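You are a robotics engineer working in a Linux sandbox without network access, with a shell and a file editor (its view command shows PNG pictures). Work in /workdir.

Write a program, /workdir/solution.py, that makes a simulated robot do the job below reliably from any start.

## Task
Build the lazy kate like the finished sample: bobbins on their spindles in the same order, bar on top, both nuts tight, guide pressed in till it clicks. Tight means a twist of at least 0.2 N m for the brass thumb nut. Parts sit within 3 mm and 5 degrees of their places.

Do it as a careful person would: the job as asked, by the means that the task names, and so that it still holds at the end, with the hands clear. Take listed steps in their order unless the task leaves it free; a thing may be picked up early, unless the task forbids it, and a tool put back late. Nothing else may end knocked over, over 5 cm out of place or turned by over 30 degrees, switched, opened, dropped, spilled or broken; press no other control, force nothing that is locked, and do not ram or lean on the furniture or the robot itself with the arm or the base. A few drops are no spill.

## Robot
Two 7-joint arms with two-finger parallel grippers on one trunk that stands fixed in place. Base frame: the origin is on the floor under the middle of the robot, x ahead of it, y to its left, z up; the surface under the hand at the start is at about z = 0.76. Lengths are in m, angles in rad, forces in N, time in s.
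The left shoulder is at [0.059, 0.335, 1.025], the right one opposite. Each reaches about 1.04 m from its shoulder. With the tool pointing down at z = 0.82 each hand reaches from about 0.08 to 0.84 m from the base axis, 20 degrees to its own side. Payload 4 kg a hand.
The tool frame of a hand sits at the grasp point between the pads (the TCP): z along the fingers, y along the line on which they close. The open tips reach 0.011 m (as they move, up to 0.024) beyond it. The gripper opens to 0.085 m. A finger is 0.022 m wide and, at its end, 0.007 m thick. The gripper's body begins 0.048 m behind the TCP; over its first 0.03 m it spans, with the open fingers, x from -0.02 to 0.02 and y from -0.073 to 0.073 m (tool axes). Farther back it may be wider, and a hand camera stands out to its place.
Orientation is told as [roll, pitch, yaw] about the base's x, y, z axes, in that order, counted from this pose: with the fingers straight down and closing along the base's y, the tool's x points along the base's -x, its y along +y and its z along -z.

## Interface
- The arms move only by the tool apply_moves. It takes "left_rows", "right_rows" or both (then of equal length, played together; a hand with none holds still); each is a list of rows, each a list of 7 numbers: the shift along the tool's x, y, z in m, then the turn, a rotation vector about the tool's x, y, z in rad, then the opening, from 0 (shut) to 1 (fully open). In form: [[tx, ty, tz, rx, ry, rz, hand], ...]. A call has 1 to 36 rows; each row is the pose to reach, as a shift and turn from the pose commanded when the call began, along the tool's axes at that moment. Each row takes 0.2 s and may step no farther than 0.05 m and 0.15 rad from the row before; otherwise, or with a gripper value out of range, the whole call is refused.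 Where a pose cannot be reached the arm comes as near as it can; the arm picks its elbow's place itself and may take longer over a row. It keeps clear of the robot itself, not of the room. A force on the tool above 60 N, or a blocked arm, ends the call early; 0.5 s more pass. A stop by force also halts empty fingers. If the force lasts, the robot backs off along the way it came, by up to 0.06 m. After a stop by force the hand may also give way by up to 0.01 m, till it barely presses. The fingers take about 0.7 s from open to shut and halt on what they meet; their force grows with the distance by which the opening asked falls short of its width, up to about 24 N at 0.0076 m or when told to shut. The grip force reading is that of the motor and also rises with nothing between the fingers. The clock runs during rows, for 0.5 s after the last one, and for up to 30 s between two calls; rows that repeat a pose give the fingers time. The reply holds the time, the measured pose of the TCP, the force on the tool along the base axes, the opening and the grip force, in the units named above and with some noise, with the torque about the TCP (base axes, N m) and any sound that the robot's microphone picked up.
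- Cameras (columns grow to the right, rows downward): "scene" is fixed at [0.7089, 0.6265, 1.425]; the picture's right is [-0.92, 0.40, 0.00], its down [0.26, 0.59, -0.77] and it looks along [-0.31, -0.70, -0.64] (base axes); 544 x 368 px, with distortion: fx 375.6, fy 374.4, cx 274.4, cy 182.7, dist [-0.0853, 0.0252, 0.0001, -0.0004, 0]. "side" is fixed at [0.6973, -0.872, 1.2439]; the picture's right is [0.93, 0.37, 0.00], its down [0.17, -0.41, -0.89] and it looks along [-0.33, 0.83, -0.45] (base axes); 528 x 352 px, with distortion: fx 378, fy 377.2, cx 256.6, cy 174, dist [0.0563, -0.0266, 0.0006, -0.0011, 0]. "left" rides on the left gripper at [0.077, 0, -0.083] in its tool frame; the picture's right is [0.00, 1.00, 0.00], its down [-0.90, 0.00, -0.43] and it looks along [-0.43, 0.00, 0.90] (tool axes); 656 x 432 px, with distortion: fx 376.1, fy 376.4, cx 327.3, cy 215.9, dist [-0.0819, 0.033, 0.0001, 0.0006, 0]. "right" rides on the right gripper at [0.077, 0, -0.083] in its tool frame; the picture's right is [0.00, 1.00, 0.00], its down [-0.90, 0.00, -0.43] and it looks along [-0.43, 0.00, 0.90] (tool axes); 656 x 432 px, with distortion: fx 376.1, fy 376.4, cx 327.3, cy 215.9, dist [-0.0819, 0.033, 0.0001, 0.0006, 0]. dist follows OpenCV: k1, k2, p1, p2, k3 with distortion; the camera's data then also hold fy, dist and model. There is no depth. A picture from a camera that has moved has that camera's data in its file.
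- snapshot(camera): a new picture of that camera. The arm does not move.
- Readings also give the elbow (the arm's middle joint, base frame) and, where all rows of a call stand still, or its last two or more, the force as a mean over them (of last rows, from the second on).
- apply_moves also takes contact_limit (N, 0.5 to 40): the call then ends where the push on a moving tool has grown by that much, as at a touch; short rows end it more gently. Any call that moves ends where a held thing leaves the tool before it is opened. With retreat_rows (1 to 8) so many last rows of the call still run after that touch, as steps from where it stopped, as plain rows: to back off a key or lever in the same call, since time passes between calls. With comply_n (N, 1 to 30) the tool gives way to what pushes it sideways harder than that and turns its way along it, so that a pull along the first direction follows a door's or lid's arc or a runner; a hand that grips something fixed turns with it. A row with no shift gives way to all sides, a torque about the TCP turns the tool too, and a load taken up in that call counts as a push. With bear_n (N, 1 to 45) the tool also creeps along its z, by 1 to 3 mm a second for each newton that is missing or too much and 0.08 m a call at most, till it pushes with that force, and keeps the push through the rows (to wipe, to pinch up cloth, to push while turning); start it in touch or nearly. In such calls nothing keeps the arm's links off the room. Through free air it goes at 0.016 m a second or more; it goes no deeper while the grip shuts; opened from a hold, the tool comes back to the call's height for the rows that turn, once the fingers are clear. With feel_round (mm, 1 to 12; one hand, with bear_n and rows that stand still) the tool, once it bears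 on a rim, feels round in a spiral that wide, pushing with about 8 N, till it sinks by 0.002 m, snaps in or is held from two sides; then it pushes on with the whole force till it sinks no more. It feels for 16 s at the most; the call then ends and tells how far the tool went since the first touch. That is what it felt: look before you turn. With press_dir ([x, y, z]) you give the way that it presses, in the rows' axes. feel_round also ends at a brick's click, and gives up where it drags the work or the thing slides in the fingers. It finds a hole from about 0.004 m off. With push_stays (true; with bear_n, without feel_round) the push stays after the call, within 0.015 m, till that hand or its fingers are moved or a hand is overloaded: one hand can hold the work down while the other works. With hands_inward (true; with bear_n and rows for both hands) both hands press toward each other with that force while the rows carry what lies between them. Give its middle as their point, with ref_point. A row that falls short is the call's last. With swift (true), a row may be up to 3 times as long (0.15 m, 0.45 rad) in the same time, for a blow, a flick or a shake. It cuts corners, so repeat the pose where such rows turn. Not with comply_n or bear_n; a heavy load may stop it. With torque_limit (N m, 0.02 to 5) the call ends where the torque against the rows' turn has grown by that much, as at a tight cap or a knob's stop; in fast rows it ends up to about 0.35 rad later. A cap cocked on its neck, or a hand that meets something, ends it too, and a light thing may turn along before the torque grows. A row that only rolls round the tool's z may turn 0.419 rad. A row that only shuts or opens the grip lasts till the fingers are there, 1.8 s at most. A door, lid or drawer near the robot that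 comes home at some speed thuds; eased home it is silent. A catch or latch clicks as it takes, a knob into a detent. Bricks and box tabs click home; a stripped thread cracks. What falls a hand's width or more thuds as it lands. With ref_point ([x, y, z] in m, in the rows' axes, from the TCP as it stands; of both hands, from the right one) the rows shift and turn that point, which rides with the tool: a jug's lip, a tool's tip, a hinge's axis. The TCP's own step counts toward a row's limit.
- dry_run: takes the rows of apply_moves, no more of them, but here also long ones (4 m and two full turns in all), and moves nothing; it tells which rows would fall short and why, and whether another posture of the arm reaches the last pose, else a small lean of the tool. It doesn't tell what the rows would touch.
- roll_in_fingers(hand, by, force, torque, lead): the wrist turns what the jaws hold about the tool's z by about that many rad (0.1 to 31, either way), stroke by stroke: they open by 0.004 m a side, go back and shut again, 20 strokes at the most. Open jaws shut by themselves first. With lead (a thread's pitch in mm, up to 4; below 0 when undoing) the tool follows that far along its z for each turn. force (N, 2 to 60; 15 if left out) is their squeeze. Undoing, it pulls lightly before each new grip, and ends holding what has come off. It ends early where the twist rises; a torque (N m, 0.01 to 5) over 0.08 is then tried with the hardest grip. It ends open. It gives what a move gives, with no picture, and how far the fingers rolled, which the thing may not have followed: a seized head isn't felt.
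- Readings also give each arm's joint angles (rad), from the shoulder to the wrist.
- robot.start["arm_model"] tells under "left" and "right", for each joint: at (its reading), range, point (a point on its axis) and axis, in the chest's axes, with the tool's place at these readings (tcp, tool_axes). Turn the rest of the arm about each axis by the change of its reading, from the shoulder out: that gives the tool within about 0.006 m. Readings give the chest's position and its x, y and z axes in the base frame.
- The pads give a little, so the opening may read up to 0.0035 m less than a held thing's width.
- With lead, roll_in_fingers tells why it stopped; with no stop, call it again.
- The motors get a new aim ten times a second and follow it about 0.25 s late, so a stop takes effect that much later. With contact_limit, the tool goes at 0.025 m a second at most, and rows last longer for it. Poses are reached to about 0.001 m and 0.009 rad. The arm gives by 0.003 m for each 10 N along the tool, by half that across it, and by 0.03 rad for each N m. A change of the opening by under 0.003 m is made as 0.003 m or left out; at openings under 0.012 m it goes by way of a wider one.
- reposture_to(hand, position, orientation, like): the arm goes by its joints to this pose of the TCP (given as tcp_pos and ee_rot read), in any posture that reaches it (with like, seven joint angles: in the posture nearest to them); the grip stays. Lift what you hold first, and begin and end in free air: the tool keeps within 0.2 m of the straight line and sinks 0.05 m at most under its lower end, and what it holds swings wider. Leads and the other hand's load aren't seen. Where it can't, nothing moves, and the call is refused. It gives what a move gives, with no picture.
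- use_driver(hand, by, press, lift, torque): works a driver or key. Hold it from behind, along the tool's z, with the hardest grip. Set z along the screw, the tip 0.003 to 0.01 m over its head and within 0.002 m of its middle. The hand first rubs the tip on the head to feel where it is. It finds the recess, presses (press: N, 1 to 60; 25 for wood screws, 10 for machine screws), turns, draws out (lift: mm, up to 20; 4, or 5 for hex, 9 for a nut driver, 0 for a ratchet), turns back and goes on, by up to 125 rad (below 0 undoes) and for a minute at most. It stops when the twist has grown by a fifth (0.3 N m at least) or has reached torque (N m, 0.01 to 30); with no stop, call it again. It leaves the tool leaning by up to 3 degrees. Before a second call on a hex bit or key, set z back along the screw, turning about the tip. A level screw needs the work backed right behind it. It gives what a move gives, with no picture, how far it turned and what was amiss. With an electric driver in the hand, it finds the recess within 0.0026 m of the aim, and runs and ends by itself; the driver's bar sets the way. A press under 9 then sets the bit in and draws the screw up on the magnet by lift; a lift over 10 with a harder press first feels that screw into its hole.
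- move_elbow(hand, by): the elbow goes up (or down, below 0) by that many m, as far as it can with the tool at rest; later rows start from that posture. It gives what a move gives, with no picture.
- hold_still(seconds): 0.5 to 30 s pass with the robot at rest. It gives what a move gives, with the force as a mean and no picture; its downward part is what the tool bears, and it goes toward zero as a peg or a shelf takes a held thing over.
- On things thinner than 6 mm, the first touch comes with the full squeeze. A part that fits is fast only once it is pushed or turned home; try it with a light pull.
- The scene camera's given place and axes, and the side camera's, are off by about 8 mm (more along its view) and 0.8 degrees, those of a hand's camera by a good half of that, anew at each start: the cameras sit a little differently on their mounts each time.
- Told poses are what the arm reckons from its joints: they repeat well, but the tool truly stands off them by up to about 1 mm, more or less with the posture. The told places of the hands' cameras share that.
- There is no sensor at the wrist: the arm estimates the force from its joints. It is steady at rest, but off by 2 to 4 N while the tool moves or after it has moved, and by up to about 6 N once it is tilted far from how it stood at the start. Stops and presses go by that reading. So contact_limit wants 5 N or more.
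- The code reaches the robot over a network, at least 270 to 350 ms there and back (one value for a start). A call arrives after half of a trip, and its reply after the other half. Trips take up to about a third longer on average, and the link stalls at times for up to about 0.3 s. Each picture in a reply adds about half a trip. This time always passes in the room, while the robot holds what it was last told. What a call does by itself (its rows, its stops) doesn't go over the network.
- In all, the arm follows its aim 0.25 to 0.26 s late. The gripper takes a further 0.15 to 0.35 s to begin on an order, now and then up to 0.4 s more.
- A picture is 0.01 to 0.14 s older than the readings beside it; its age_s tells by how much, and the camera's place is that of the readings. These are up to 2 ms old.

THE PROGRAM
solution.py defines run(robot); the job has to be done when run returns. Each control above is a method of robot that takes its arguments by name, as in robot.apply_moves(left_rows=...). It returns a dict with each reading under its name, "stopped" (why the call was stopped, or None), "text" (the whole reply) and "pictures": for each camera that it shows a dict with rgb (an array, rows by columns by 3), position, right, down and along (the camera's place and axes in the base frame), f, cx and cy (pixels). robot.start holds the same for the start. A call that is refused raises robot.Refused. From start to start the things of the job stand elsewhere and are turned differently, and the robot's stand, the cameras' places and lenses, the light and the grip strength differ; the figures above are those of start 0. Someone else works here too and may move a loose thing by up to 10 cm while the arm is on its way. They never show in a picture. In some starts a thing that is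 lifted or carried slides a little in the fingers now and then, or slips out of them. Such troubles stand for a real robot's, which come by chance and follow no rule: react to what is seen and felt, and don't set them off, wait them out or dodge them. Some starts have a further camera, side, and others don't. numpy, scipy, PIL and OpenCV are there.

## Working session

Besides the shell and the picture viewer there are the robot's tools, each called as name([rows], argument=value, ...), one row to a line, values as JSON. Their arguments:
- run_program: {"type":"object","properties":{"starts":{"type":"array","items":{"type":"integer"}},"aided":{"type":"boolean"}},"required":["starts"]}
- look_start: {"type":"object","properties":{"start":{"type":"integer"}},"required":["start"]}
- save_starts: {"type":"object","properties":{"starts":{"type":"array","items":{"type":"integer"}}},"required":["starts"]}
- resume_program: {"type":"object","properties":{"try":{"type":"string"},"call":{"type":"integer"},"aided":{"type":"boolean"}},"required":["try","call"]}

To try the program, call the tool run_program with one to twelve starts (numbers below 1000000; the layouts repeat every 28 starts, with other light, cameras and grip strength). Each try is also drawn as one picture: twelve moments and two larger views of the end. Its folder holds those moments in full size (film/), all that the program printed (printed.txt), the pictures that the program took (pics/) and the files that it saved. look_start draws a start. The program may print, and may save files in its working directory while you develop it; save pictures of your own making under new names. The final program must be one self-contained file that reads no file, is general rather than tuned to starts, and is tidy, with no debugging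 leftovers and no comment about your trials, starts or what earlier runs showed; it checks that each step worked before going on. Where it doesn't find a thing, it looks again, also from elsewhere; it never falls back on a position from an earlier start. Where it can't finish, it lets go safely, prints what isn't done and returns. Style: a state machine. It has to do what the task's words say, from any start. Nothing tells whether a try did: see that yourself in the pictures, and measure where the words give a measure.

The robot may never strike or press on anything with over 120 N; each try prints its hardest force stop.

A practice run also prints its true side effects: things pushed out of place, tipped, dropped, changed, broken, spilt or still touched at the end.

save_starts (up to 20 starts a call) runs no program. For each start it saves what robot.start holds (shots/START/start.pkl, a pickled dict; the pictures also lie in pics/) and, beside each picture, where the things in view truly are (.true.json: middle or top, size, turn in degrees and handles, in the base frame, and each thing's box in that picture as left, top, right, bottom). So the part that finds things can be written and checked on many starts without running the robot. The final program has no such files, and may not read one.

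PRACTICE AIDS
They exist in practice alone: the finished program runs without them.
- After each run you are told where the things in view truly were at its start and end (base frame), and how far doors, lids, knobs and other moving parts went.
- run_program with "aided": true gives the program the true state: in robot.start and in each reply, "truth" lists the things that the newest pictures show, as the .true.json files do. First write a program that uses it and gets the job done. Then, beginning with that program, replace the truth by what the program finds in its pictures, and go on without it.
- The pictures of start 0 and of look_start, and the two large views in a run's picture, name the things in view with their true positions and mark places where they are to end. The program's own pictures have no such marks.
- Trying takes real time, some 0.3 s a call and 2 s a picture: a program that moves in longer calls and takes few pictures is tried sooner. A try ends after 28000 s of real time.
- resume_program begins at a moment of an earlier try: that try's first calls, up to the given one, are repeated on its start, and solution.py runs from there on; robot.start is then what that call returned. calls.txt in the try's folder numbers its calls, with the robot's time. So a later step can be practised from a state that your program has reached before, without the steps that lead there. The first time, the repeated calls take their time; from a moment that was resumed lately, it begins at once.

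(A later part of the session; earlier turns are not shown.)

```bash
cd /workdir; cat dev/p6_bench.py; cat dev/z_log.py
```

```text
# ---------------------------------------------------------------- what stands where

Resting = namedtuple("Resting", "height outline_height axes freedom least_share")
FLAT, UNEVEN = on_table(height=0.0007), on_table(height=0.003, lean=0.03)
RESTINGS = {
    "sample": [Resting(BOARD, BOARD, UPRIGHT, FLAT, 0.45)],
    "stand": [Resting(STAND, STAND, UPRIGHT, FLAT, 0.5)],
    "bobbin": [Resting(0.049, 0.098, UPRIGHT, FLAT, 0.6), Resting(0.026, 0.026, LYING, UNEVEN, 0.55)],
    "bar": [Resting(0.007, 0.014, UPRIGHT, FLAT, 0.55), Resting(0.013, 0.026, LYING, UNEVEN, 0.55)],
    "spindle": [Resting(0.080, 0.153, UPRIGHT, on_table(height=0.001, lean=0.015), 0.5),
                Resting(0.005, 0.005, LYING, UNEVEN, 0.7)],
    "nut": [Resting(0.008, 0.016, UPRIGHT, FLAT, 0.6)],
    "guide": [Resting(0.028, 0.056, UPRIGHT, on_table(height=0.01, lean=0.05), 0.5),
              Resting(0.044, 0.072, UPRIGHT, on_table(height=0.005, lean=0.05), 0.5),
              Resting(0.0095, 0.0095, LYING, UNEVEN, 0.55)],
}


class Seat:
    """A place on the base and the part that belongs there."""

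    def __init__(self, name, kind, place):
        self.name, self.kind, self.home = name, kind, np.array(place, float)
        self.thread = None
        self.tried = self.filled = False
        self.fast = kind not in ("nut", "guide")
        self.setbacks, self.turned = 0, 0.0

    def travel_left(self, ahead=0.0):
        """How far a nut stands above the bar, once it has been turned further by that angle."""
        return NUT_TRAVEL * max(0.0, 1 - (self.turned + ahead) / THREAD_ANGLE) if self.kind == "nut" else 0.0

    @property
    def place(self):
        return Pose(self.home + self.travel_left() * UP, UPRIGHT)


def overlaps(thing, others, depth):
    """Whether the thing reaches that deep into another; a spindle or the guide may stand in the stand."""
    points = thing.surface(0.01)
    in_stand = thing.kind in ("spindle", "guide") and is_upright(thing.pose)
    return any(other.distance(points).min() < -depth or norm(other.pose.p - thing.pose.p) < 0.008
               for other in others if not (in_stand and other.kind == "stand"))


def search(kind, wanted, views, known, area, hints, doubted, floor=TABLE):
    """Up to the wanted number of things of this kind that the views bear out, the clearest first."""
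    fits, found = [], []
    for resting in RESTINGS[kind][kind == "spindle" and floor > TABLE:] if wanted else ():
        poses = candidates(kind, Pose((floor + resting.height) * UP, resting.axes), floor + resting.outline_height,
                           views, area, wanted + 7)
        for pose in [*hints, *poses]:
            if not overlaps(Thing(kind, pose), known, 0.009):
                result = fit(Thing(kind, pose), views, known, resting.freedom)
                doubts = sum(part.kind == kind and part.distance(result.pose.p) < 0.008 for part in doubted)
                margin = result.share - resting.least_share - 0.15 * doubts
                if margin > 0 and result.witnesses >= 2:
                    fits.append(((margin + 0.1) * min(result.witnesses, 4), Thing(kind, result.pose)))
        hints, found = (), []
        for _, thing in sorted(fits, key=lambda pair: -pair[0]):
            if len(found) < wanted and not overlaps(thing, known + found, 0.004):
                found.append(thing)
        if len(found) == wanted and kind != "guide":
            break
    return found


class Bench:
    """What is known of the things on the table."""

    def __init__(self):
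        self.base = None
        self.fixtures, self.loose, self.doubted = [], [], []
        sides = ("right", "middle", "left")
        self.seats = [*[Seat(f"{side} spindle", "spindle", (0, y, 0.054)) for side, y in zip(sides, SLOTS)],
                      *[Seat(f"{side} bobbin", "bobbin", (0, y, 0.049)) for side, y in zip(sides, SLOTS)],
                      Seat("top bar", "bar", (0, 0, POST + 0.007)),
                      *[Seat(f"{side} nut", "nut", (0, y, POST + 0.022)) for side, y in zip(sides[::2], STUDS)],
                      Seat("thread guide", "guide", (-GUIDE_AHEAD, 0, 0.012))]

    def pose_of(self, seat):
        return compose(self.base.pose, seat.place)

    def things(self, without=None):
        built = [Thing(seat.kind, self.pose_of(seat)) for seat in self.seats if seat.filled and seat is not without]
        return [thing for thing in [self.base, *self.fixtures, *self.loose, *built] if thing and thing is not without]

    @property
    def edge(self):
        return self.base.pose.p[0] - TABLE_AHEAD

    def free_spots(self, part):
        """A few places on the table with room round them."""
        offsets = itertools.product((-0.15, -0.12, -0.09, -0.06), np.arange(-0.3, 0.46, 0.03), [0.01 - BOARD])
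        spots = self.base.pose.p + np.array(list(offsets))
        room = np.min([spots[:, 0] - self.edge - 0.03, *[thing.distance(spots) for thing in self.things(part)]], axis=0)
        chosen = []
        for spot in spots[np.argsort(0.05 * norm(spots - self.base.pose.p) - np.minimum(room, 0.07))]:
            if len(chosen) < 3 and all(norm(spot - other) > 0.1 for other in chosen):
                chosen.append(spot)
        return chosen

    def open_seats(self, kind):
        return [seat for seat in self.seats if seat.kind == kind and not seat.filled]

    def fit_base(self, views, extras, freedom, reaches=(8, 4, 2, 2)):
        """Fits the base together with all that is built on it."""
        built = [solid.moved(seat.place.p) for seat in self.seats if seat.filled for solid in SHAPES[seat.kind]]
        whole = Thing("base", self.base.pose, self.base.solids + built)
        return fit(whole, views, self.fixtures + self.loose + extras, freedom, reaches)

    def glimpse_base(self, view, extras, freedom):
        """Where one view has the base, if it shows enough of it near its known place."""
        for reaches, least_share in (((5, 3, 2), 0.6), ((12, 7, 3, 2), 0.65)):
            seen = self.fit_base([view], extras, freedom, reaches)
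            if seen.share > least_share and seen.points >= 40:
                return seen.pose
        return None

    def find_base(self, views):
        poses = candidates("base", Pose((TABLE + BOARD) * UP, UPRIGHT), TABLE + BOARD, views, WORK_AREA, 5)
        shares = [max(result.share * min(1.0, result.points / 120) for result in fit_singly(Thing("base", pose), views))
                  for pose in poses]
        if max(shares, default=0.0) < 0.5:
            raise StepFailed("the base was not found")
        self.base = Thing("base", poses[np.argmax(shares)])

    def follow_base(self, views):
        """Brings the base's place up to date; it may have been nudged or moved."""
        if self.fit_base(views, [], FLAT).share < 0.5:
            self.find_base(views)
        self.base.pose = self.fit_base(views, [], FLAT).pose

    def shows_part_on(self, seat, views, extras=()):
        place = self.pose_of(seat)
        result = fit(Thing(seat.kind, place), views, [*self.things(seat), *extras],
                     on_table(0.002, 0.01, 0.003, 0.02), (8, 4, 2, 2))
        return result.share > 0.45 and norm(result.pose.p - place.p) < 0.0045

    def take_stock(self, views):
        """Finds the sample, the spindle stand and every part that is not on the base yet."""
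        before, self.fixtures, self.loose = self.fixtures, [], []
        area = (self.base.pose.p[0] + np.array([-0.27, 0.2]), WORK_AREA[1])
        board = [(middle - 0.15, middle + 0.15) for middle in self.base.pose.p[:2]]
        for kind in ("sample", "stand"):
            old = [thing for thing in before if thing.kind == kind]
            self.fixtures += search(kind, 1, views, self.things(), area, [thing.pose for thing in old], []) or old
        for kind in ("bobbin", "bar", "spindle", "nut", "guide"):
            holes = [compose(stand.pose, Pose(np.array([0, y, 0.048]), UPRIGHT))
                     for stand in self.fixtures if (stand.kind, kind) == ("stand", "spindle") for y in STAND_SLOTS]
            wanted = len(self.open_seats(kind))
            found = search(kind, wanted, views, self.things(), area, holes, self.doubted)
            on_board = search(kind, wanted - len(found), views, self.things() + found, board, [], self.doubted,
                              TABLE + BOARD)
            self.loose += found + [part for part in on_board
                                   if self.base.distance(at_height(part.pose.p, TABLE + BOARD)) < 0.003]
        for part in self.loose:
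            if part.kind == "bobbin":
                part.thread = thread_colour(part.pose, views, self.things(part))
        for seat, sample in itertools.product(self.open_seats("bobbin"), self.fixtures):
            if sample.kind == "sample" and seat.thread is None:
                rest = Thing("sample", sample.pose, sample.solids[:-len(SLOTS)])
                beside = [Thing("bobbin", compose(sample.pose, other.place))
                          for other in self.seats if other.kind == "bobbin" and other is not seat]
                seat.thread = thread_colour(compose(sample.pose, seat.place), views,
                                            self.things(sample) + [rest] + beside)

    def parts_for(self, seat):
        """The loose parts that would do for the seat; a bobbin has to match the sample's."""
        parts = [part for part in self.loose if part.kind == seat.kind]
        if seat.kind != "bobbin":
            return parts
        seats = [other for other in self.seats if other.kind == "bobbin"]
        if any(other.thread is None for other in seats):
            return []
        return [part for part in parts if part.thread is not None
                and min(seats, key=lambda other: norm(other.thread - part.thread)) is seat]


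# ---------------------------------------------------------------- parts in the hand

def between_pads(kind, in_hand):
    """The pose in the hand once the pads have centred and squared the part."""
    axis = in_hand.R[:, 1 if kind == "bar" else 2]
    return Pose(in_hand.p * [1, 0, 1], turn(np.cross(axis, unit(axis * [1, 0, 1]))) @ in_hand.R)


def pad_point(tool, kind):
    return to_world(tool, [0.0, 0.0, finger_reach(GRIP_WIDTH[kind]) - 0.015])


def in_fingers(tool, part):
    """Spread of the ways in which a held part may be off: it can slide and swing between the pads."""
    shifts, turns = tool.R * [0.003, 0.001, 0.003], tool.R * [0.01, 0.06, 0.01]
    lever = part.pose.p - pad_point(tool, part.kind)
    return np.block([[shifts, np.cross(turns.T, lever).T], [np.zeros((3, 3)), turns]])


def knowledge(part, freedom, eye, others):
    """What a view from this eye tells about the ways in which the part may be off."""
    pixel = 1 / 376
    outline = outline_of(part, eye, others, pixel)
    points = to_world(part.pose, outline.points)
    effect = np.hstack([outline.outward, np.cross(points - part.pose.p, outline.outward)]) @ freedom
    effect /= 3 * pixel * norm(points - eye)[:, None]
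    return effect.T @ effect


def plan_watch(observer, tool, part, target, eyes, things):
    """Poses for the free hand, first those that leave least doubt about the lower end of the part in the other."""
    freedom, points = in_fingers(tool, part), gripper_points(FULL_OPENING)
    known = np.eye(6) + sum(knowledge(part, freedom, eye, things) for eye in eyes)
    end = freedom[:3] + np.cross(freedom[3:].T, (lowest_point(part) - part.pose.p[2]) * UP).T
    options = []
    for azimuth, tilt, distance in itertools.product(ALL_ROUND, (0.7, 0.95, 1.2), (0.28, 0.35)):
        pose = view_pose(target, azimuth, tilt, distance)
        eye = to_world(pose, CAMERA_PLACE)
        is_new = all(norm(unit(eye - target) - unit(used - target)) > 0.4 for used in eyes)
        if is_new and observer.strain(pose) < 2.0 and clearance(points, [pose], things + [part]) > 0.03:
            gain = knowledge(part, freedom, eye, things)
            doubt = np.sqrt(np.trace(end @ np.linalg.solve(known + gain, end.T)))
            options.append((2000 * doubt + observer.strain(pose), pose))
    return [pose for _, pose in sorted(options, key=lambda pair: pair[0])]


def fit_held(part, tool, views, others):
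    """Fits the held part, if need be from starts at which it has slid or swung in the fingers."""
    best = fit(part, views, others, in_fingers(tool, part), (8, 4, 2, 2))
    if best.share < 0.6:
        pivot, least_share = pad_point(tool, part.kind), best.share + 0.12
        for drop, swing in itertools.product((0.0, 0.006, 0.013, -0.006), (0.0, 0.12, -0.12, 0.28, -0.28)):
            start = part.at(shifted(turned_about(part.pose, pivot, swing * tool.R[:, 1]), -drop * UP))
            result = fit(start, views, others, in_fingers(tool, start), (8, 4, 2, 2))
            if result.share > max(best.share, least_share):
                best = result
    return best




# ================================================================ development logging (not in the final file)
import pickle, time, traceback
np.set_printoptions(precision=4, suppress=True, linewidth=220)
DEV = dict(n=0, truth={}, b=None, t=0.0, calls=0)
LOGF = open('log.txt', 'w')


def log(*a):
    print('[%d %.0fs]' % (DEV['calls'], DEV['t']), *a, file=LOGF); LOGF.flush()


def mm(v):
    return '(' + ','.join('%.1f' % x for x in np.asarray(v) * 1000) + ')'


NAMES = dict(base='lazy kate base', sample='finished sample', stand='spindle stand', spindle='wooden spindle', bobbin='bobbin', bar='top bar', nut='thumb nut', guide='thread guide')


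def true_of(kind, p, T=None):
    c = [t for t in (T if T is not None else DEV.get('last') or []) if NAMES[kind] in t['name']]
    return min(c, key=lambda t: norm(np.array(t['centre']) - p)) if c else None


def vs(thing, T=None):
    t = true_of(thing.kind, thing.pose.p, T)
    if not t: return 'no truth'
    p = thing.pose.p
    if thing.kind in ('base', 'sample'): p = at_height(to_world(thing.pose, [-0.0215, 0, 0]), t['centre'][2])
    if thing.kind == 'stand': p = p - 0.016 * UP
    return 'err%s tilt %s/%.1f' % (mm(p - t['centre']), t.get('tilt'), np.degrees(np.arccos(min(1, abs(thing.pose.R[2, 2])))))


class Spy:
    def __init__(self, robot): self._r = robot
    def __getattr__(self, name):
        f = getattr(self._r, name)
        if name in ('start', 'Refused'): return f
        def call(**kw):
            out = f(**kw); DEV['calls'] += 1; DEV['t'] = out.get('t', DEV['t'])
            if name == 'snapshot':
                DEV['last'] = out.get('truth'); DEV['pic'] = out['pictures'][kw['camera']]
                DEV.setdefault('all', []).extend(out.get('truth') or [])
            elif name == 'dry_run':
                if 'fall short' in out['text']: log('   dry', out['text'][:5], out['text'].split('(', 1)[1][:90].replace(' (1 is at the shoulder)', ''))
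            else:
                h = 'left' if 'left_rows' in kw or kw.get('hand') == 'left' else 'right'
                opts = {k: v for k, v in kw.items() if 'rows' not in k and k not in ('position', 'orientation', 'like', 'press_dir')}
                if out['stopped'] or out.get('heard') or 'out of reach' in out['text'] or name in ('move_elbow', 'reposture_to') and DEV['calls'] > 5 or 'bear_n' in kw or DEV.get('verbose'):
                    log('   call' if name == 'apply_moves' else '   ' + name, h, opts, 'p', out[h + '_tcp_pos'], 'F', out[h + '_contact_force'], 'M', out[h + '_moment'], 'w', out[h + '_gripper_width'], (str(out['stopped'])[:18] + str(out['stopped'])[28:60] if out['stopped'] else '') + '', out.get('heard') or '', 'SHORT ' + out['text'].split('as the arm can:')[-1][:90] if 'out of reach' in out['text'] else '', out[h + '_joint angles'] if 'out of reach' in out['text'] else '')
            return out
        return call


_look = Arm.look
def look(self):
    v = _look(self); b = DEV['b']
    things = [(t.kind, tuple(t.pose)) for t in b.bench.things()]
    pickle.dump(dict(pic=dict(DEV['pic']), cam=self.name, truth=DEV['last'], read={k: x for k, x in self.reading.items() if k != 'pictures'}, err=self.mount_error.copy(), things=things,
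                     arms={a.name: (tuple(a.pose), a.width, a.held and (a.held.kind, tuple(a.held.pose))) for a in b.arms}), open('snap%03d_%s_%s.pkl' % (DEV['n'], self.name, DEV['state']), 'wb'))
    v.n = DEV['n']; DEV['n'] += 1
    return v
Arm.look = look

_fit = fit
def fit(thing, views, others, freedom, reaches=(5, 3, 2)):
    r = _fit(thing, views, others, freedom, reaches)
    if DEV['state'] not in ('survey', 'find_base', 'calibrate') and not DEV.get('quiet') and (thing.kind != 'base' or r.share < 0.6 or r.points < 40 or norm(r.pose.p - thing.pose.p) > 0.003):
        log('   ' + DEV['state'], thing.kind, [v.n for v in views], 'share %.2f n%d' % (r.share, r.points), 'moved', mm(r.pose.p - thing.pose.p), vs(thing.at(r.pose), DEV.get('all', [])[::-1][:25]))
    return r

_fit_held = fit_held
def fit_held(part, tool, views, others):
    DEV['quiet'] = True; r = _fit_held(part, tool, views, others); DEV['quiet'] = False
    log('   held', part.kind, [v.n for v in views], 'share %.2f n%d' % (r.share, r.points), 'moved', mm((r.pose.p - part.pose.p)), 'rot', (turn_of(r.pose.R @ part.pose.R.T) @ tool.R).round(3).tolist(), vs(part.at(r.pose)))
    return r

_calibrate = calibrate
def calibrate(e, base, views):
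    r = _calibrate(e, base, views); log('   calib', len(views), 'share %.2f' % r.share, e, vs(base.at(r.pose), DEV.get('all', [])[::-1])); return r


class Dumper(pickle.Pickler):
    def persistent_id(self, o):
        if isinstance(o, Spy): return 'robot'
        if isinstance(o, type) and globals().get(o.__name__) is o and o.__module__ == __name__: return o.__name__
        if isinstance(o, Exception): return 'none'


def restore(b, path):
    class Loader(pickle.Unpickler):
        def persistent_load(self, k): return b.robot if k == 'robot' else None if k == 'none' else globals()[k]
    b.__dict__.update(Loader(open(path, 'rb')).load()); name = path.rsplit('/', 1)[1][10:-4]
    DEV['calls'] = int(path.rsplit('/', 1)[1][5:9]); b.get_ready = getattr(b, name)


def wrap_state(name):
    f = getattr(Builder, name)
    def g(self):
        DEV['state'] = name; DEV['b'] = self; t0 = time.process_time()
        if name in ('choose', 'carry', 'line_up', 'recover', 'insert', 'reach_nut', 'press'):
            for a in self.arms: a.reading = {k: v for k, v in a.reading.items() if k != 'pictures'}
            Dumper(open('state%04d_%s.pkl' % (DEV['calls'], name), 'wb')).dump({k: v for k, v in self.__dict__.items() if not callable(v) or k == 'robot'})
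        if name == 'survey' and not self.fresh_views: DEV['all'] = []
        if name not in ('release', 'choose', 'carry', 'line_up', 'check', 'pick', 'insert', 'turn_nut', 'try_nut'): log(name.upper(), self.seat.name)
        try:
            nxt = f(self)
        except (StepFailed, self.robot.Refused) as e:
            log('!! FAILED', name, repr(e)[:200]); raise
        if name == 'survey':
            log('    stock', ' | '.join('%s %s' % (t.kind[:3], vs(t, DEV['all'][::-1])[3:].split(' ')[0] + ('' if is_upright(t.pose) else ' LYING')) for t in [self.bench.base] + self.bench.fixtures + self.bench.loose), [len(self.bench.parts_for(s)) for s in self.bench.seats[3:6]])
        if name == 'choose' and nxt == self.pick:
            p = self.plan; log('   plan', self.seat.name, p.arm.name, 'cost %.1f' % p.cost, 'DETOUR' * p.is_detour, 'from', self.part.pose.p, 'tilt %.2f az %.2f -> %.2f %.2f' % (np.arcsin(p.grasp.R[2, 0]), bearing(p.grasp.R[:, 0]), np.arctan2(p.seated.R[2, 0], -p.seated.R[2, 2]), bearing(np.cross(UP, p.seated.R[:, 1]))))
        if name == 'try_nut': log('   try_nut turned %.1f resisted %d ->' % (self.seat.turned, self.resisted), nxt.__name__, 'span', len(self.stroke), 'yaw', (true_of('nut', self.nut.pose.p) or {}).get('yaw'))
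        if name == 'insert': log('   insert ->', nxt.__name__, 'left %.1f' % (1000 * (self.arm.pose.p[2] - self.plan.seated.p[2])))
        if time.process_time() - t0 > 12: log('   cpu %.0f' % (time.process_time() - t0))
        return nxt
    g.__name__ = name
    setattr(Builder, name, g)
for _n in STATES: wrap_state(_n)


def run(robot):
    DEV['state'] = ''
    try:
        b = Builder(Spy(robot)); DEV['b'] = b
        if 'prepare' in globals(): prepare(b)
        b.run()
        log('END', [s.name for s in b.bench.seats if not (s.filled and s.fast)])
    except Exception:
        log(traceback.format_exc())
    print('.' * 10)
```

```bash
cd /workdir; cat dev/p7_task.py
```

```text
# ---------------------------------------------------------------- the job

TIGHT, MOST_TWIST, PRESSING_FORCE = 0.2, 0.5, 30
LEAST_DEPTH = {"spindle": 0.006, "bobbin": 0.012, "bar": 0.011, "nut": 0.004, "guide": 0.006}
MOST_SETBACKS = 6


class BadHold(StepFailed):
    """The part has to be taken anew."""


class Builder:
    """The state machine: each state is a method that returns the next one."""

    def __init__(self, robot):
        self.robot = robot
        self.arms = [Arm(robot, "left"), Arm(robot, "right")]
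        self.bench = Bench()
        self.sweeps, self.fresh_views, self.doubts = 0, [], []
        self.seat = self.bench.seats[0]
        self.part = self.plan = self.trouble = None
        self.nut = self.stroke = None
        self.base_seen = False
        self.retries = self.misses = self.resisted = 0

    def run(self):
        state = self.get_ready
        while state:
            try:
                state = state()
            except (StepFailed, self.robot.Refused) as trouble:
                print(f"{self.seat.name}: {trouble}")
                self.trouble = trouble
                self.seat.setbacks += 1
                state = None if self.seat.setbacks > MOST_SETBACKS + 2 else self.recover
        undone = [seat.name for seat in self.bench.seats if not (seat.filled and seat.fast)]
        print("; ".join(["Not done: " + ", ".join(undone) if undone else "The lazy kate is built", *self.doubts]))

    # -------- helpers

    def other(self, arm):
        return self.arms[1 - self.arms.index(arm)]

    def obstacles(self, arm):
        other = self.other(arm)
        return self.bench.things() + [other.gripper, other.wrist] + ([other.load] if other.held else [])

    def try_going(self, arm, goal):
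        """Goes to the goal if there is a clear way that the arm can follow."""
        if norm(goal.p - arm.aim.p) + norm(turn_of(goal.R @ arm.aim.R.T)) < 0.005:
            return True
        route = plan_carry(arm, goal, self.bench.things(), self.bench.edge) if arm.held else []
        if not (route and arm.can_follow(route)):
            route = plan_route(arm, goal, self.obstacles(arm))
            if not (route and arm.can_follow(route)):
                return False
        arm.travel(route)
        arm.keep_elbow_up()
        return True

    def go(self, arm, goal):
        self.park(self.other(arm))
        if not self.try_going(arm, goal):
            self.park(arm)
            if not self.try_going(arm, goal):
                raise StepFailed(f"there is no clear way for the {arm.name} hand")

    def park(self, arm):
        """Withdraws a hand to its ready pose and posture, if need be once the other has made way."""
        other = self.other(arm)
        if norm(arm.ready.p - arm.aim.p) < 0.02 and not arm.is_contorted:
            return
        if not (self.try_going(arm, arm.ready)
                or (not other.held and self.try_going(other, other.ready) and self.try_going(arm, arm.ready))):
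            arm.rise(max(0.0, 1.15 - arm.aim.p[2]))
            arm.reposture()
        elif arm.is_contorted:
            arm.reposture()

    def look_from(self, arm, poses):
        if not self.other(arm).held:
            self.park(self.other(arm))
        arm.opening = FULL_OPENING
        return [arm.look() for pose in poses if self.try_going(arm, arm.within_reach(pose, 0.02))]

    def sweep(self, middle, distances, zigzag):
        """Views from above, at these distances to each side of the middle, each time from other places."""
        shift = 0.04 * heading(2.4 * self.sweeps)[:2] * (self.sweeps > 1)
        self.sweeps += 1
        views = []
        for arm in self.arms[::-1]:
            stops = [np.array([*(middle + shift + [zigzag * (-1) ** (i + self.sweeps), arm.side * distance]), TABLE])
                     for i, distance in enumerate(distances)]
            views += self.look_from(arm, [view_pose(stop, 0.0, 0.52, 0.41, 0.0) for stop in stops])
        return views

    def look_round_base(self, arm):
        middle = self.bench.base.pose.p - [0.016, 0.0, 0.0]
        ahead = bearing(middle - arm.shoulder)
        angles = ((0.9, 0.6, 0.17), (0.0, 0.35, 0.3), (-0.9, 0.6, 0.17), (0.0, 0.8, 0.0))
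        return self.look_from(arm, [view_pose(middle, ahead + aside, tilt, 0.32, lead) for aside, tilt, lead in angles])

    def own_view(self):
        """The working hand's view, which also tells where the base stands for this hand."""
        arm, view = self.arm, self.arm.look()
        seen = self.bench.glimpse_base(view, [arm.load] if arm.held else [], on_table(0.002, 0.006, 0.0007))
        self.base_seen = seen is not None
        if seen:
            self.bench.base.pose = seen
        return view

    def side_view(self):
        """The free hand's view, tied to where the working hand has the base."""
        arm, view = self.arm, self.other(self.arm).look()
        seen = self.bench.glimpse_base(view, [arm.gripper] + ([arm.load] if arm.held else []),
                                       on_table(0.003, 0.01, 0.0015, 0.003))
        if seen:
            view.told, view.slack = compose(compose(self.bench.base.pose, inverse(seen)), view.told), 0.0003
            self.base_seen = True
        return view

    def seated_pose(self):
        """Where the working hand has to be for the held part to sit on its seat."""
        arm, bench = self.arm, self.bench
        seated = plan_seating(arm, arm.held.kind, arm.held.pose, bench.pose_of(self.seat), bench.things(), arm.aim)[1]
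        if seated is None:
            raise BadHold("the part cannot be seated as it is held")
        return seated

    def in_view(self):
        """The tool pose above the seat at which the held part stands out against the table."""
        height = ENTRY[self.seat.kind] + (0.045 if self.seat.kind == "spindle" else 0.016)
        return self.arm.within_reach(shifted(self.seated_pose(), height * UP))

    def locate_held(self):
        """Measures how the part sits in the fingers, as its own hand and, from two or three sides, the free one see it."""
        arm, observer, part = self.arm, self.other(self.arm), self.arm.load
        things, target = self.bench.things() + [arm.gripper], (part.pose.p + self.bench.pose_of(self.seat).p) / 2
        wrists = [arm.wrist, arm.wrist.at(self.seated_pose())]
        views, observer.opening = [self.own_view()], FULL_OPENING
        for looks in range(3):
            poses = plan_watch(observer, arm.pose, part, target, [view.camera.p for view in views], things + wrists)
            if any(self.try_going(observer, pose) for pose in poses[:12]):
                views.append(self.side_view())
            if looks:
                result = fit_held(part, arm.pose, views, things)
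                if self.base_seen and result.share > 0.55:
                    break
        if not self.base_seen:
            raise StepFailed("the base is not where it was")
        if result.share > 0.4:
            arm.held.pose = compose(inverse(arm.pose), result.pose)

    def round_nut(self, angle, ahead=0.0):
        """The tool pose on the nut at that angle of the stroke, once the nut has been turned further by ahead."""
        return shifted(turned_about(self.stroke[0], self.nut.pose.p, -angle * UP), self.seat.travel_left(ahead) * UP)

    def twist(self, begin, end, step, limit):
        """Turns the nut through a part of the stroke and lets go; tells whether it resisted with that torque."""
        def angle():
            return wrap(bearing(self.stroke[0].R[:, 1]) - bearing(arm.pose.R[:, 1]) - 1.5) + 1.5

        def steps(first, last, size):
            return np.linspace(first, last, int(abs(last - first) / size + 0.99) + 1)[1:]

        arm, seat = self.arm, self.seat
        arm.travel([self.round_nut(a) for a in steps(angle(), begin, STROKE_STEP)] or [self.round_nut(begin)])
        self.close_on("nut")
        resisted = arm.play([self.round_nut(a, a - begin) for a in steps(begin, end, step)], torque_limit=limit)
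        seat.turned += angle() - begin
        arm.grip(release_opening("nut"))
        return resisted

    def close_on(self, kind):
        self.arm.grip(0.0)
        if not (-0.01 if kind == "bobbin" else -0.005) < self.arm.width - GRIP_WIDTH[kind] < 0.004:
            raise StepFailed(f"the fingers did not close on the {kind}")

    # -------- states

    def get_ready(self):
        for arm in self.arms:
            arm.move(Pose(at_height(arm.aim.p, max(1.12, arm.aim.p[2])), arm.aim.R))
            arm.reposture()
        return self.find_base

    def find_base(self):
        self.bench.find_base(self.sweep(np.array([0.66, 0.0]), (0.2, 0.07) if self.sweeps else (0.1,), 0.0))
        return self.calibrate

    def calibrate(self):
        for arm in self.arms:
            views = self.look_round_base(arm)
            result = calibrate(arm.mount_error, self.bench.base, views)
            if result.share < 0.6 or result.witnesses < 3:
                arm.mount_error[:], self.bench.base = 0.0, None
                raise StepFailed(f"the {arm.name} camera could not be tied to the base")
            self.bench.base.pose = result.pose
            self.fresh_views += views
        return self.survey

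    def survey(self):
        views = self.fresh_views or self.look_round_base(self.arm)
        self.fresh_views = []
        views += self.sweep(self.bench.base.pose.p[:2] + [-0.09, 0.04], (0.41, 0.29, 0.17, 0.05), 0.05)
        self.bench.follow_base(views)
        if self.seat.tried:
            self.seat.filled = self.bench.shows_part_on(self.seat, views)
        self.bench.take_stock(views)
        return self.choose

    def choose(self):
        bench = self.bench
        unfinished = [seat for seat in bench.seats if not (seat.filled and seat.fast)]
        if not unfinished:
            return self.finish
        self.seat = unfinished[0]
        if self.seat.filled:
            return self.reach_nut if self.seat.kind == "nut" else self.press_on_top
        parts = bench.parts_for(self.seat)
        if not parts:
            raise StepFailed("the part was not found")
        self.seat.turned = 0.0
        self.park(self.arm)
        self.park(self.other(self.arm))
        place = bench.pose_of(self.seat)
        direct = sorted([(plan, part) for part in parts
                         for plan in plan_transfers(self.arms, part, place, bench.things(part))],
                        key=lambda pair: pair[0].cost)
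        detours = ((plan, part) for part in parts for plan in itertools.islice(
            plan_detours(self.arms, part, place, bench.things(part), bench.free_spots(part)), 6))
        for plan, part in itertools.chain(direct, detours):
            arm = plan.arm
            above = [arm.within_reach(Pose(at_height(pose.p, 1.0), pose.R), 0.01) for pose in (plan.grasp, plan.seated)]
            way = [*by_way_of(arm, arm.aim, above[0]), plan.grasp, *by_way_of(arm, *above), plan.seated]
            if arm.can_follow(along_route(way, 0.1, 0.3)):
                self.plan, self.part, self.arm = plan, part, arm
                return self.pick
        raise StepFailed("the part cannot be reached")

    def pick(self):
        arm, plan, part = self.arm, self.plan, self.part
        arm.opening = plan.opening
        self.go(arm, shifted(plan.grasp, APPROACH * UP))
        is_round = part.kind != "bar" and is_upright(part.pose)
        freedom = on_table(0.003, 0.001 if is_round else 0.03, 0.0005, 0.003)
        result = fit(part, [arm.look()], self.bench.things(part), freedom, (10, 5, 3, 2))
        if result.share < 0.5:
            self.bench.doubted.append(part)
            raise StepFailed("the part is not where it was")
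        change = compose(result.pose, inverse(part.pose))
        grasp, part.pose = compose(change, plan.grasp), result.pose
        self.plan = plan._replace(grasp=grasp, part_pose=compose(change, plan.part_pose))
        arm.settle(shifted(grasp, APPROACH * UP), grasp.p)
        if arm.move(grasp, 0.01, contact_limit=8) and norm(arm.pose.p - grasp.p) > 0.003:
            raise StepFailed("the fingers met something on the way down")
        self.close_on(part.kind)
        arm.held = Thing(part.kind, between_pads(part.kind, compose(inverse(arm.pose), self.plan.part_pose)))
        self.bench.loose.remove(part)
        self.retries = self.misses = 0
        arm.play([shifted(arm.aim, z * UP) for z in (0.003, 0.008, 0.014)])
        return self.set_down if plan.is_detour else self.carry

    def set_down(self):
        """Lays the part on the table, to be taken anew."""
        arm = self.arm
        self.go(arm, shifted(self.plan.seated, 0.015 * UP))
        arm.move(self.plan.seated, 0.003, contact_limit=7)
        self.bench.loose.append(self.part)
        self.part.pose, arm.held = arm.load.pose, None
        arm.grip(release_opening(self.part.kind))
        arm.rise(0.05)
        self.seat.setbacks += 0.5
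        return self.choose if self.seat.setbacks <= MOST_SETBACKS else self.finish

    def carry(self):
        self.seat.tried = True
        self.go(self.arm, self.in_view())
        return self.line_up

    def line_up(self):
        arm, kind = self.arm, self.seat.kind
        self.locate_held()
        if norm(turn_of(self.in_view().R @ arm.pose.R.T)) > 0.08:
            self.misses += 1
            if self.misses > 4:
                raise BadHold("the part does not keep its place in the fingers")
            return self.carry
        seated = self.seated_pose()
        hover = shifted(seated, (ENTRY[kind] + HOVER) * UP)
        hovering = arm.held.at(compose(hover, arm.held.pose))
        if not arm.can_follow(along_route([arm.aim, hover, shifted(seated, -0.005 * UP)], 0.02, 0.1)):
            self.park(self.other(arm))
        arm.settle(hover, at_height(hovering.pose.p, lowest_point(hovering)))
        self.plan = self.plan._replace(seated=seated)
        return self.insert

    def insert(self):
        arm, kind, seated = self.arm, self.seat.kind, self.plan.seated
        rise = release_rise(kind, seated, self.bench.things())[0] - 0.002 * (kind == "nut")

        def is_on():
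            return ENTRY[kind] - (arm.pose.p[2] - seated.p[2]) > LEAST_DEPTH[kind]

        arm.heard = ""
        arm.move(shifted(seated, rise * UP), 0.004, contact_limit=7)
        if not is_on():
            arm.bear_down(10, feel_round=4)
            if is_on():
                arm.move(Pose(at_height(arm.aim.p, seated.p[2] + rise), arm.aim.R), 0.004, contact_limit=7)
        if not is_on():
            arm.travel(between(arm.aim, self.in_view(), 0.006, 0.05))
            self.misses += 1
            if self.misses > 1:
                raise StepFailed("the part does not go on")
            return self.line_up
        return self.press if kind == "guide" else self.release

    def press(self):
        self.arm.bear_down(PRESSING_FORCE)
        self.seat.fast = "snap" in self.arm.heard or "click" in self.arm.heard
        return self.release

    def release(self):
        arm = self.arm
        arm.held = None
        arm.grip(release_opening(self.seat.kind))
        arm.rise(0.06)
        return self.check

    def check(self):
        bench, seat = self.bench, self.seat
        if not (bench.shows_part_on(seat, [self.own_view(), self.side_view()], [self.arm.gripper])
                or bench.shows_part_on(seat, self.look_round_base(self.arm))):
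            raise StepFailed("the part does not sit in its place")
        seat.filled = True
        return self.choose

    def press_on_top(self):
        """Presses a guide that stands in its hole but has not clicked with the shut fingertips."""
        arm, top = self.arm, to_world(self.bench.pose_of(self.seat), [0.0, 0.0, 0.028])
        R = tool_axes(bearing(top - arm.shoulder) / 2, 0.6)
        touching = Pose(top - R @ [-0.011, 0.0, finger_reach(0.0)], R)
        self.seat.setbacks += 1
        if self.seat.setbacks > MOST_SETBACKS:
            return self.finish
        arm.opening = 0.0
        self.go(arm, shifted(touching, 0.04 * UP))
        arm.move(touching, 0.004, contact_limit=7)
        return self.press

    def reach_nut(self):
        """Brings the hand that has most room for turning round the nut, centred by its own camera."""
        bench, seat = self.bench, self.seat
        nut = Thing("nut", bench.pose_of(seat))
        home = nut.at(shifted(nut.pose, -seat.travel_left() * UP))
        arm, stroke = max([(arm, plan_stroke(arm, home, bench.things(seat))) for arm in self.arms],
                          key=lambda pair: len(pair[1]))
        if len(stroke) < 3:
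            raise StepFailed("there is no room to turn the nut")
        self.arm, self.resisted = arm, 0
        self.park(arm)
        arm.opening = release_opening("nut")
        self.go(arm, shifted(stroke[len(stroke) // 2], 0.05 * UP))
        seen = fit(nut, [arm.look()], bench.things(seat), on_table(0.002, 0.001), (8, 4, 2, 2))
        if seen.share < 0.5:
            raise StepFailed("the nut is not on its stud")
        shift = at_height(seen.pose.p - nut.pose.p, 0.0)
        self.nut, self.stroke = home.at(shifted(home.pose, shift)), [shifted(pose, shift) for pose in stroke]
        middle = self.round_nut(STROKE_STEP * (len(stroke) // 2))
        arm.settle(shifted(middle, 0.02 * UP), self.nut.pose.p)
        arm.move(middle, 0.01)
        return self.turn_nut

    def turn_nut(self):
        """One stroke; once the nut is down, the fingers slip on it with all the twist that they can give."""
        span = STROKE_STEP * (len(self.stroke) - 1)
        begin = 0.0 if self.seat.turned < THREAD_ANGLE else max(0.0, span / 2 - 0.6)
        self.twist(begin, span - begin, STROKE_STEP, MOST_TWIST)
        return self.try_nut if self.seat.turned > THREAD_ANGLE else self.turn_nut

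    def try_nut(self):
        """The nut counts as tight once it has twice withstood a short, slow turn with the twist that is asked for."""
        seat, middle = self.seat, STROKE_STEP * (len(self.stroke) - 1) / 2
        self.resisted += self.twist(middle - 0.14, middle + 0.14, 0.04, TIGHT)
        if self.resisted < 2 and seat.turned < THREAD_ANGLE + 4 * np.pi:
            return self.turn_nut
        self.arm.rise(0.05)
        if self.resisted < 2:
            if not self.bench.shows_part_on(seat, self.look_round_base(self.arm)):
                seat.turned = 0.0
                raise StepFailed("the nut has not come down on the bar")
            self.doubts.append(f"the twist of the {seat.name} could not be felt")
        seat.fast = True
        return self.choose

    def recover(self):
        """Frees the hands and picks the way to go on."""
        for arm in self.arms:
            arm.aim = arm.pose
            if not arm.held and arm.opening < arm.width + 0.003:
                arm.grip(min(FULL_OPENING, arm.width + 0.012))
        given_up = self.seat.setbacks > MOST_SETBACKS
        if self.arm.held:
            self.retries += 1
            is_stuck = given_up or self.retries > 2 or self.plan.is_detour or isinstance(self.trouble, BadHold)
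            return self.put_back if is_stuck else self.find_again
        self.park(self.arm)
        return self.finish if given_up else self.survey if self.bench.base else self.find_base

    def find_again(self):
        """With the part still in the hand and out of the way, the free hand looks for the base."""
        self.go(self.arm, shifted(self.plan.grasp, 0.04 * UP))
        self.bench.follow_base(self.look_round_base(self.other(self.arm)))
        return self.carry

    def put_back(self):
        arm = self.arm
        place = compose(self.plan.part_pose, inverse(arm.held.pose))
        if arm.strain(place) == np.inf or place.R[2, 2] > -0.3:
            place = self.plan.grasp
        self.go(arm, shifted(place, 0.04 * UP))
        if arm.move(place, 0.004, contact_limit=7) and arm.pose.p[2] > place.p[2] + 0.015:
            arm.bear_down(10, feel_round=4)
        arm.held = None
        return self.recover

    def finish(self):
        for arm in self.arms:
            self.park(arm)
        return None


def run(robot):
    Builder(robot).run()
```

```bash
cd /workdir; cat dev/lib.py; cat dev/lg.sh; cat tmp/ed.py; cat tmp/f.py; cat tmp/t9.py; cat tmp/ev.sh; ls runs | tail -30
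```

```text
import sys,glob,pickle,time,os; sys.path.insert(0,'/workdir')
from PIL import Image
for _f in sorted(glob.glob('/workdir/dev/p[1-7]_*.py')): exec(compile(open(_f).read(),_f,'exec'))
np.set_printoptions(precision=4,suppress=True,linewidth=200)
def save(im,p='/workdir/tmp/m.png'): Image.fromarray(np.clip(im,0,255).astype(np.uint8)).save(p)
def tool_pose(r,h): return Pose(np.array(r[h+'_tcp_pos']),Rotation.from_euler('xyz',r[h+'_ee_rot']).as_matrix()@np.diag([-1.,1,-1]))
def mm(v): return '('+','.join('%.1f'%x for x in np.asarray(v)*1000)+')'
def rundir(run): return glob.glob(f'/workdir/runs/*{run}')[-1]
def load_view(f,err=None):
    s=pickle.load(open(f,'rb')); h=s['cam']; r=s['read']
    v=View(s['pic'],s['err'] if err is None else err[h],Thing('gripper',tool_pose(r,h),gripper_shape(r[h+'_gripper_width']))); v.name=os.path.basename(f)[4:-4]; v.hand=h; v.truth=s['truth']; v.read=r
    v.things=[Thing(k,Pose(*p)) for k,p in s.get('things',[])]; v.arms=s.get('arms'); return v
def snap(run,n,err=None): return load_view(glob.glob(rundir(run)+'/snap%03d*.pkl'%n)[0],err)
def load_run(run,upto=16):
    err={'left':np.zeros(6),'right':np.zeros(6)}; T=[]
    V=[load_view(f,err) for f in sorted(glob.glob(rundir(run)+'/snap*.pkl'))[:upto]]
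    for v in V:
        for t in v.truth or []:
            if not any(o['name']==t['name'] and o['centre']==t['centre'] for o in T): T.append(t)
    return V,T,err
def hands_of(v):
    out={}
    for n,(p,w,held) in v.arms.items():
        out[n]=(Thing('gripper',Pose(*p),gripper_shape(w)), held and Thing(held[0],compose(Pose(*p),Pose(*held[1]))))
    return out
def overlay(v,things,others=(),k=2,crop=None,reach=2):
    im=cv2.resize(v.rgb,None,fx=k,fy=k,interpolation=cv2.INTER_CUBIC).clip(0,255).astype(np.uint8)
    for t in things:
        for m in match(t,[v],[x for x in [*things,*others] if x is not t],reach):
            uv=v.project(to_world(t.pose,m.outline.points)); ok=m.found&(norm(uv-m.edge)<1)
            for p,g in zip(uv,ok): cv2.circle(im,tuple(np.round(((p+.5)*k-.5)*16).astype(int)),18,(0,255,0) if g else (255,0,0),-1,cv2.LINE_AA,4)
    if crop is not None:
        c=v.project(crop[0])*k; w,h=crop[1]; im=cv2.getRectSubPix(im,(w,h),tuple(map(float,c)))
    return cv2.putText(im,v.name,(5,18),0,0.5,(0,255,0),1)
def grid(ims,cols):
    ims=list(ims)
    while len(ims)%cols: ims.append(ims[0]*0)
    return np.vstack([np.hstack(ims[i:i+cols]) for i in range(0,len(ims),cols)])
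RUNS=['013_start%d'%i for i in (113,114,116,117,119,120,122,124,126,128,130,139)]
def tru(T,name): return [np.array(t['centre']) for t in T if name in t['name']]
def load_state(path):
    class L(pickle.Unpickler):
        def persistent_load(self,k): return None if k in('robot','none') else globals()[k]
    b=Builder.__new__(Builder); b.__dict__.update(L(open(path,'rb')).load()); return b
#!/bin/bash
# lg.sh run from-pattern [lines]
f=$(ls -d /workdir/runs/*$1 | tail -1)/log.txt
grep -m1 -A${3:-40} -e "$2" $f | sed -e 's/the force on the tool changed//; s/ tilt 0\/0\.[0-9]//; s/  */ /g; s/stopped in row/row/; s/ M \[[^]]*\]//' | cut -c1-${4:-190}
def sub(path, old, new, count=1):
    path = '/workdir/dev/' + path
    s = open(path).read()
    assert old in s, (path, old[:70])
    open(path, 'w').write(s.replace(old, new, count))
def between_marks(path, a, b, new):
    path = '/workdir/dev/' + path
    s = open(path).read(); i = s.index(a); j = s.index(b, i) if b else len(s)
    open(path, 'w').write(s[:i] + new + s[j:])
exec(open('/workdir/dev/lib.py').read())
import cProfile,pstats
E=pickle.load(open('tmp/cal.pkl','rb'))
NAMES = dict(base='lazy kate base', sample='finished sample', stand='spindle stand', spindle='wooden spindle', bobbin='bobbin', bar='top bar', nut='thumb nut', guide='thread guide')
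def one(run):
    V,T,err=load_run(run); t0=time.process_time()
    b=Bench(); b.find_base([v for v in V if 'calib' not in v.name][:8]); t1=time.process_time()
    for h in err: err[h][:]=E[run][0][h]
    b.base.pose=Pose(*E[run][1]); b.take_stock(V); line=run[-3:]
    for t in b.things()[1:]:
        p=t.pose.p-(np.array([0.0215,0,-0.0645]) if t.kind=='sample' else 0.016*UP if t.kind=='stand' else 0)
        line+=' %s %.1f'%(t.kind[:3],1000*min(norm(p-c) for c in tru(T,NAMES[t.kind])))
    print(line,len(b.loose),[len(b.parts_for(s)) for s in b.seats[3:6]],'%.1f+%.1fs'%(t1-t0,time.process_time()-t1),flush=True)
if sys.argv[1]=='p':
    cProfile.run('one(RUNS[0])','/tmp/prof'); pstats.Stats('/tmp/prof').sort_stats('cumtime').print_stats(16)
else:
    for run in RUNS[int(sys.argv[1])::2]: one(run)
exec(open('/workdir/dev/lib.py').read())
for f in ('026_start172/state0564','026_start176/state0064','026_start195/state0329'):
    fs=glob.glob(f'/workdir/runs/{f}_choose.pkl') or sorted(glob.glob(f'/workdir/runs/{f[:12]}/state*_choose.pkl'))[:1]
    import builtins
    _P=Plan; Plan=lambda *a: None
    class Plan(tuple):
        def __new__(c,*a): return None
    b=load_state(fs[0]); Plan=_P; bench=b.bench
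    for part in bench.loose:
        if part.kind not in ('guide','nut'): continue
        if part.kind=='nut':
            if '195' not in f: continue
            part.pose=Pose(part.pose.p,TURNED_OVER)
        seat=[s for s in bench.seats if s.kind==part.kind][0]; place=bench.pose_of(seat)
        t=time.time(); d=plan_transfers(b.arms,part,place,bench.things(part)); t1=time.time()
        print(f,part.kind,part.pose.p,part.pose.R[:,2],'direct',[(p.arm.name,round(p.cost,1),round(np.arcsin(p.grasp.R[2,0]),2),round(np.arcsin(p.seated.R[2,0]),2)) for p in d],'%.1fs'%(t1-t))
        spots=bench.free_spots(part); print('  spots',spots)
        for p in itertools.islice(plan_detours(b.arms,part,place,bench.things(part),spots),3):
            laid=compose(p.seated,compose(inverse(p.grasp),p.part_pose))
            print('  detour',p.arm.name,round(p.cost,1),'tilt',round(np.arcsin(p.grasp.R[2,0]),2),round(np.arcsin(p.seated.R[2,0]),2),laid.p,laid.R[:,2],'%.1fs'%(time.time()-t1))
cd /workdir; python tmp/ev.py 0 & python tmp/ev.py 1; wait
python - <<'E2'
import pickle,numpy as np
A=[pickle.load(open('/workdir/tmp/ev%d.pkl'%i,'rb')) for i in (0,1)]
m=lambda j,k:np.array(A[0][j].get(k,[])+A[1][j].get(k,[]))
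print(' | '.join('%s %.2f/%.2f/%.2f e%.1f'%(k[:3],m(0,k).min(),np.percentile(m(0,k),15),m(0,k).mean(),1000*m(2,k).mean()) for k in A[0][0]))
print('   false',' | '.join('%s%d %s'%(k[0][:3],k[1],np.sort(m(1,k))[::-1][:3].round(2)) for k in sorted({*A[0][1],*A[1][1]})))
E2
014_start30
015_start28
015_start30
016_start28
016_start30
017_start28
018_start28
019_start0
019_start27
019_start30
019_start4
020_start0
020_start30
021_start0
022_start0
023_start0
024_start0
025_start0
026_start169
026_start171
026_start172
026_start173
026_start174
026_start176
026_start177
026_start179
026_start182
026_start186
026_start191
026_start195
```

```bash
cd /workdir; ls runs/026_start195 | grep snap | tr '\n' ' ' | sed 's/\.pkl//g; s/snap//g' | cut -c1-2500; echo; dev/lg.sh 026_start195 'plan right nut' 40 200
```

```text
000_right_find_base 001_left_find_base 002_left_calibrate 003_left_calibrate 004_left_calibrate 005_left_calibrate 006_right_calibrate 007_right_calibrate 008_right_calibrate 009_right_calibrate 010_right_survey 011_right_survey 012_right_survey 013_right_survey 014_left_survey 015_left_survey 016_left_survey 017_left_survey 018_left_pick 019_left_line_up 020_right_line_up 021_right_line_up 022_left_check 023_right_check 024_left_pick 025_left_line_up 026_right_line_up 027_right_line_up 028_left_check 029_right_check 030_right_pick 031_right_line_up 032_left_line_up 033_left_line_up 034_right_check 035_left_check 036_right_pick 037_right_line_up 038_left_line_up 039_left_line_up 040_right_check 041_left_check 042_left_pick 043_left_line_up 044_right_line_up 045_right_line_up 046_left_check 047_right_check 048_right_pick 049_right_line_up 050_left_line_up 051_left_line_up 052_right_check 053_left_check 054_right_pick 055_right_line_up 056_left_line_up 057_left_line_up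 058_right_check 059_left_check 060_right_pick 061_right_survey 062_right_survey 063_right_survey 064_right_survey 065_right_survey 066_right_survey 067_right_survey 068_right_survey 069_left_survey 070_left_survey 071_left_survey 072_left_survey 073_right_pick 074_right_survey 075_right_survey 076_right_survey 077_right_survey 078_right_survey 079_right_survey 080_right_survey 081_right_survey 082_left_survey 083_left_survey 084_left_survey 085_left_survey 086_right_pick 087_right_line_up 088_left_line_up 089_left_line_up 090_right_check 091_left_check 092_right_check 093_right_check 094_right_check 095_right_check 096_right_reach_nut 097_right_survey 098_right_survey 099_right_survey 100_right_survey 101_right_survey 102_right_survey 103_right_survey 104_right_survey 105_left_survey 106_left_survey 107_left_survey 108_left_survey 109_right_pick 110_right_line_up 111_left_line_up 112_left_line_up 

[279 547s] plan right nut right cost 0.3 from [ 0.5945 -0.1152 0.7686] tilt 0.35 az 0.26 -> 0.68
[282 552s] pick nut [60] share 0.92 n145 moved (-0.6,0.3,0.1) err(-1.0,0.1,0.7)
[288 564s] call right {} p [0.6058, -0.1219, 0.9903] F [0.5, -0.8, 1.4] w 0.0 row 6 (): the held thing left the tool; 
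[288 564s] !! FAILED carry Dropped('the nut slipped out of the fingers')
[288 564s] RECOVER right nut
[290 568s] SURVEY right nut
[317 609s] reposture_to right {'hand': 'right'} p [0.4401, -0.4502, 1.1006] F [-0.7, 0.4, 1.6] w 0.0847 
[329 622s] stock bas (-0.2,-0.5,0.0) | sam (-1.1,-0.1,0.0) | sta (0.1,-0.8,0.2) | nut (-1.2,-0.0,-0.1) | nut (0.1,-0.3,-1.2) | gui (0.4,0.0,0.9) LYING [0, 0, 0]
[332 634s] plan right nut right cost 0.3 from [ 0.5651 -0.0623 0.7668] tilt 0.35 az 0.52 -> 0.64
[335 641s] pick nut [73] share 0.83 n146 moved (-0.4,0.3,-0.1) err(-0.3,0.0,-1.3) tilt 180/0.0
[344 656s] call right {} p [0.5621, -0.0635, 0.9521] F [0.5, 0.4, -1.6] w 0.0 row 4 (): the held thing left the tool; thud 
[344 656s] !! FAILED carry Dropped('the nut slipped out of the fingers')
[344 656s] RECOVER right nut
[346 660s] SURVEY right nut
[384 710s] stock bas (-0.2,-0.5,0.0) | sam (-1.5,0.1,0.0) | sta (-0.0,-1.1,0.4) | nut (-1.4,-0.2,-0.0) | nut (-0.7,0.2,-1.3) | gui (0.2,-0.1,1.2) LYING [0, 0, 0]
[387 722s] plan right nut right cost 0.3 from [ 0.5573 -0.0518 0.7667] tilt 0.35 az 0.52 -> 0.57
[390 729s] pick nut [86] share 0.83 n146 moved (-0.4,0.2,-0.1) err(-1.1,0.5,-1.3) tilt 180/0.0
[404 756s] held nut [87, 88, 89] share 0.67 n171 moved (-0.5,0.3,-4.0) rot [-0.003, -0.066, -0.001] err(-0.7,-0.3,-5.0) tilt 180/3.8
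[409 764s] insert -> release left -1.5
[413 767s] check base [91] share 0.57 n198 moved (1.8,-0.1,-0.2) err(1.4,-0.5,0.0)
[413 767s] check base [91] share 0.58 n198 moved (1.8,-0.1,-0.2) err(1.4,-0.5,0.0)
[413 767s] check nut [90, 91] share 0.60 n225 moved (1.2,0.1,-7.0) err(-0.2,-0.4,-0.9) tilt 180/0.5
[416 785s] reposture_to left {'hand': 'left'} p [0.44, 0.4505, 1.1001] F [4.5, -0.3, -1.6] w 0.0852 
[428 800s] check nut [92, 93, 94, 95] share 0.51 n400 moved (1.4,-0.6,-3.3) err(-0.0,-1.1,2.8) tilt 180/2.2
[428 800s] REACH_NUT right nut
[431 804s] reach_nut nut [96] share 0.53 n129 moved (1.7,1.2,-0.2) err(0.2,0.8,5.9) tilt 180/0.0
[435 812s] !! FAILED turn_nut StepFailed('the fingers did not close on the nut')
[435 812s] RECOVER right nut
[437 817s] SURVEY right nut
[475 866s] stock bas (-0.1,-0.5,0.0) | sam (-1.6,-0.0,0.0) | sta (0.0,-0.9,0.3) | nut (-1.2,-0.3,-0.1) | gui (0.4,0.0,0.9) LYING [0, 0, 0]
[478 878s] plan right nut right cost 0.4 from [ 0.6258 -0.4493 0.7679] tilt 0.35 az -0.26 -> 0.20
[481 883s] pick nut [109] share 0.92 n146 moved (0.5,0.1,0.1) err(-0.7,-0.2,0.0)
[494 907s] line_up base [111] share 0.56 n167 moved (1.6,-0.3,0.8) err(1.6,-0.6,0.0)
[494 907s] line_up base [111] share 0.57 n166 moved (1.6,-0.3,0.9) err(1.6,-0.5,0.0)
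[497 917s] held nut [110, 111, 112] share 0.94 n203 moved (1.8,-0.5,0.7) rot [0.002, 0.041, 0.001] err(0.1,-0.9,0.8) tilt 0/2.2
[498 919s] call right {} p [0.731, -0.1742, 0.9678] F [0.5, -0.9, -0.9] w 0.0269 SHORT
[498 919s] !! FAILED line_up StepFailed('the right hand fell short')
[498 919s] RECOVER right nut
[500 926s] reposture_to right {'hand': 'right'} p [0.4398, -0.4502, 1.1004] F [-0.5, 0.9, -0.2] w 0.0269 
[500 926s] PUT_BACK right nut
[503 939s] reposture_to left {'hand': 'left'} p [0.4396, 0.4497, 1.0998] F [4.0, 0.3, -2.2] w 0.0852 
```

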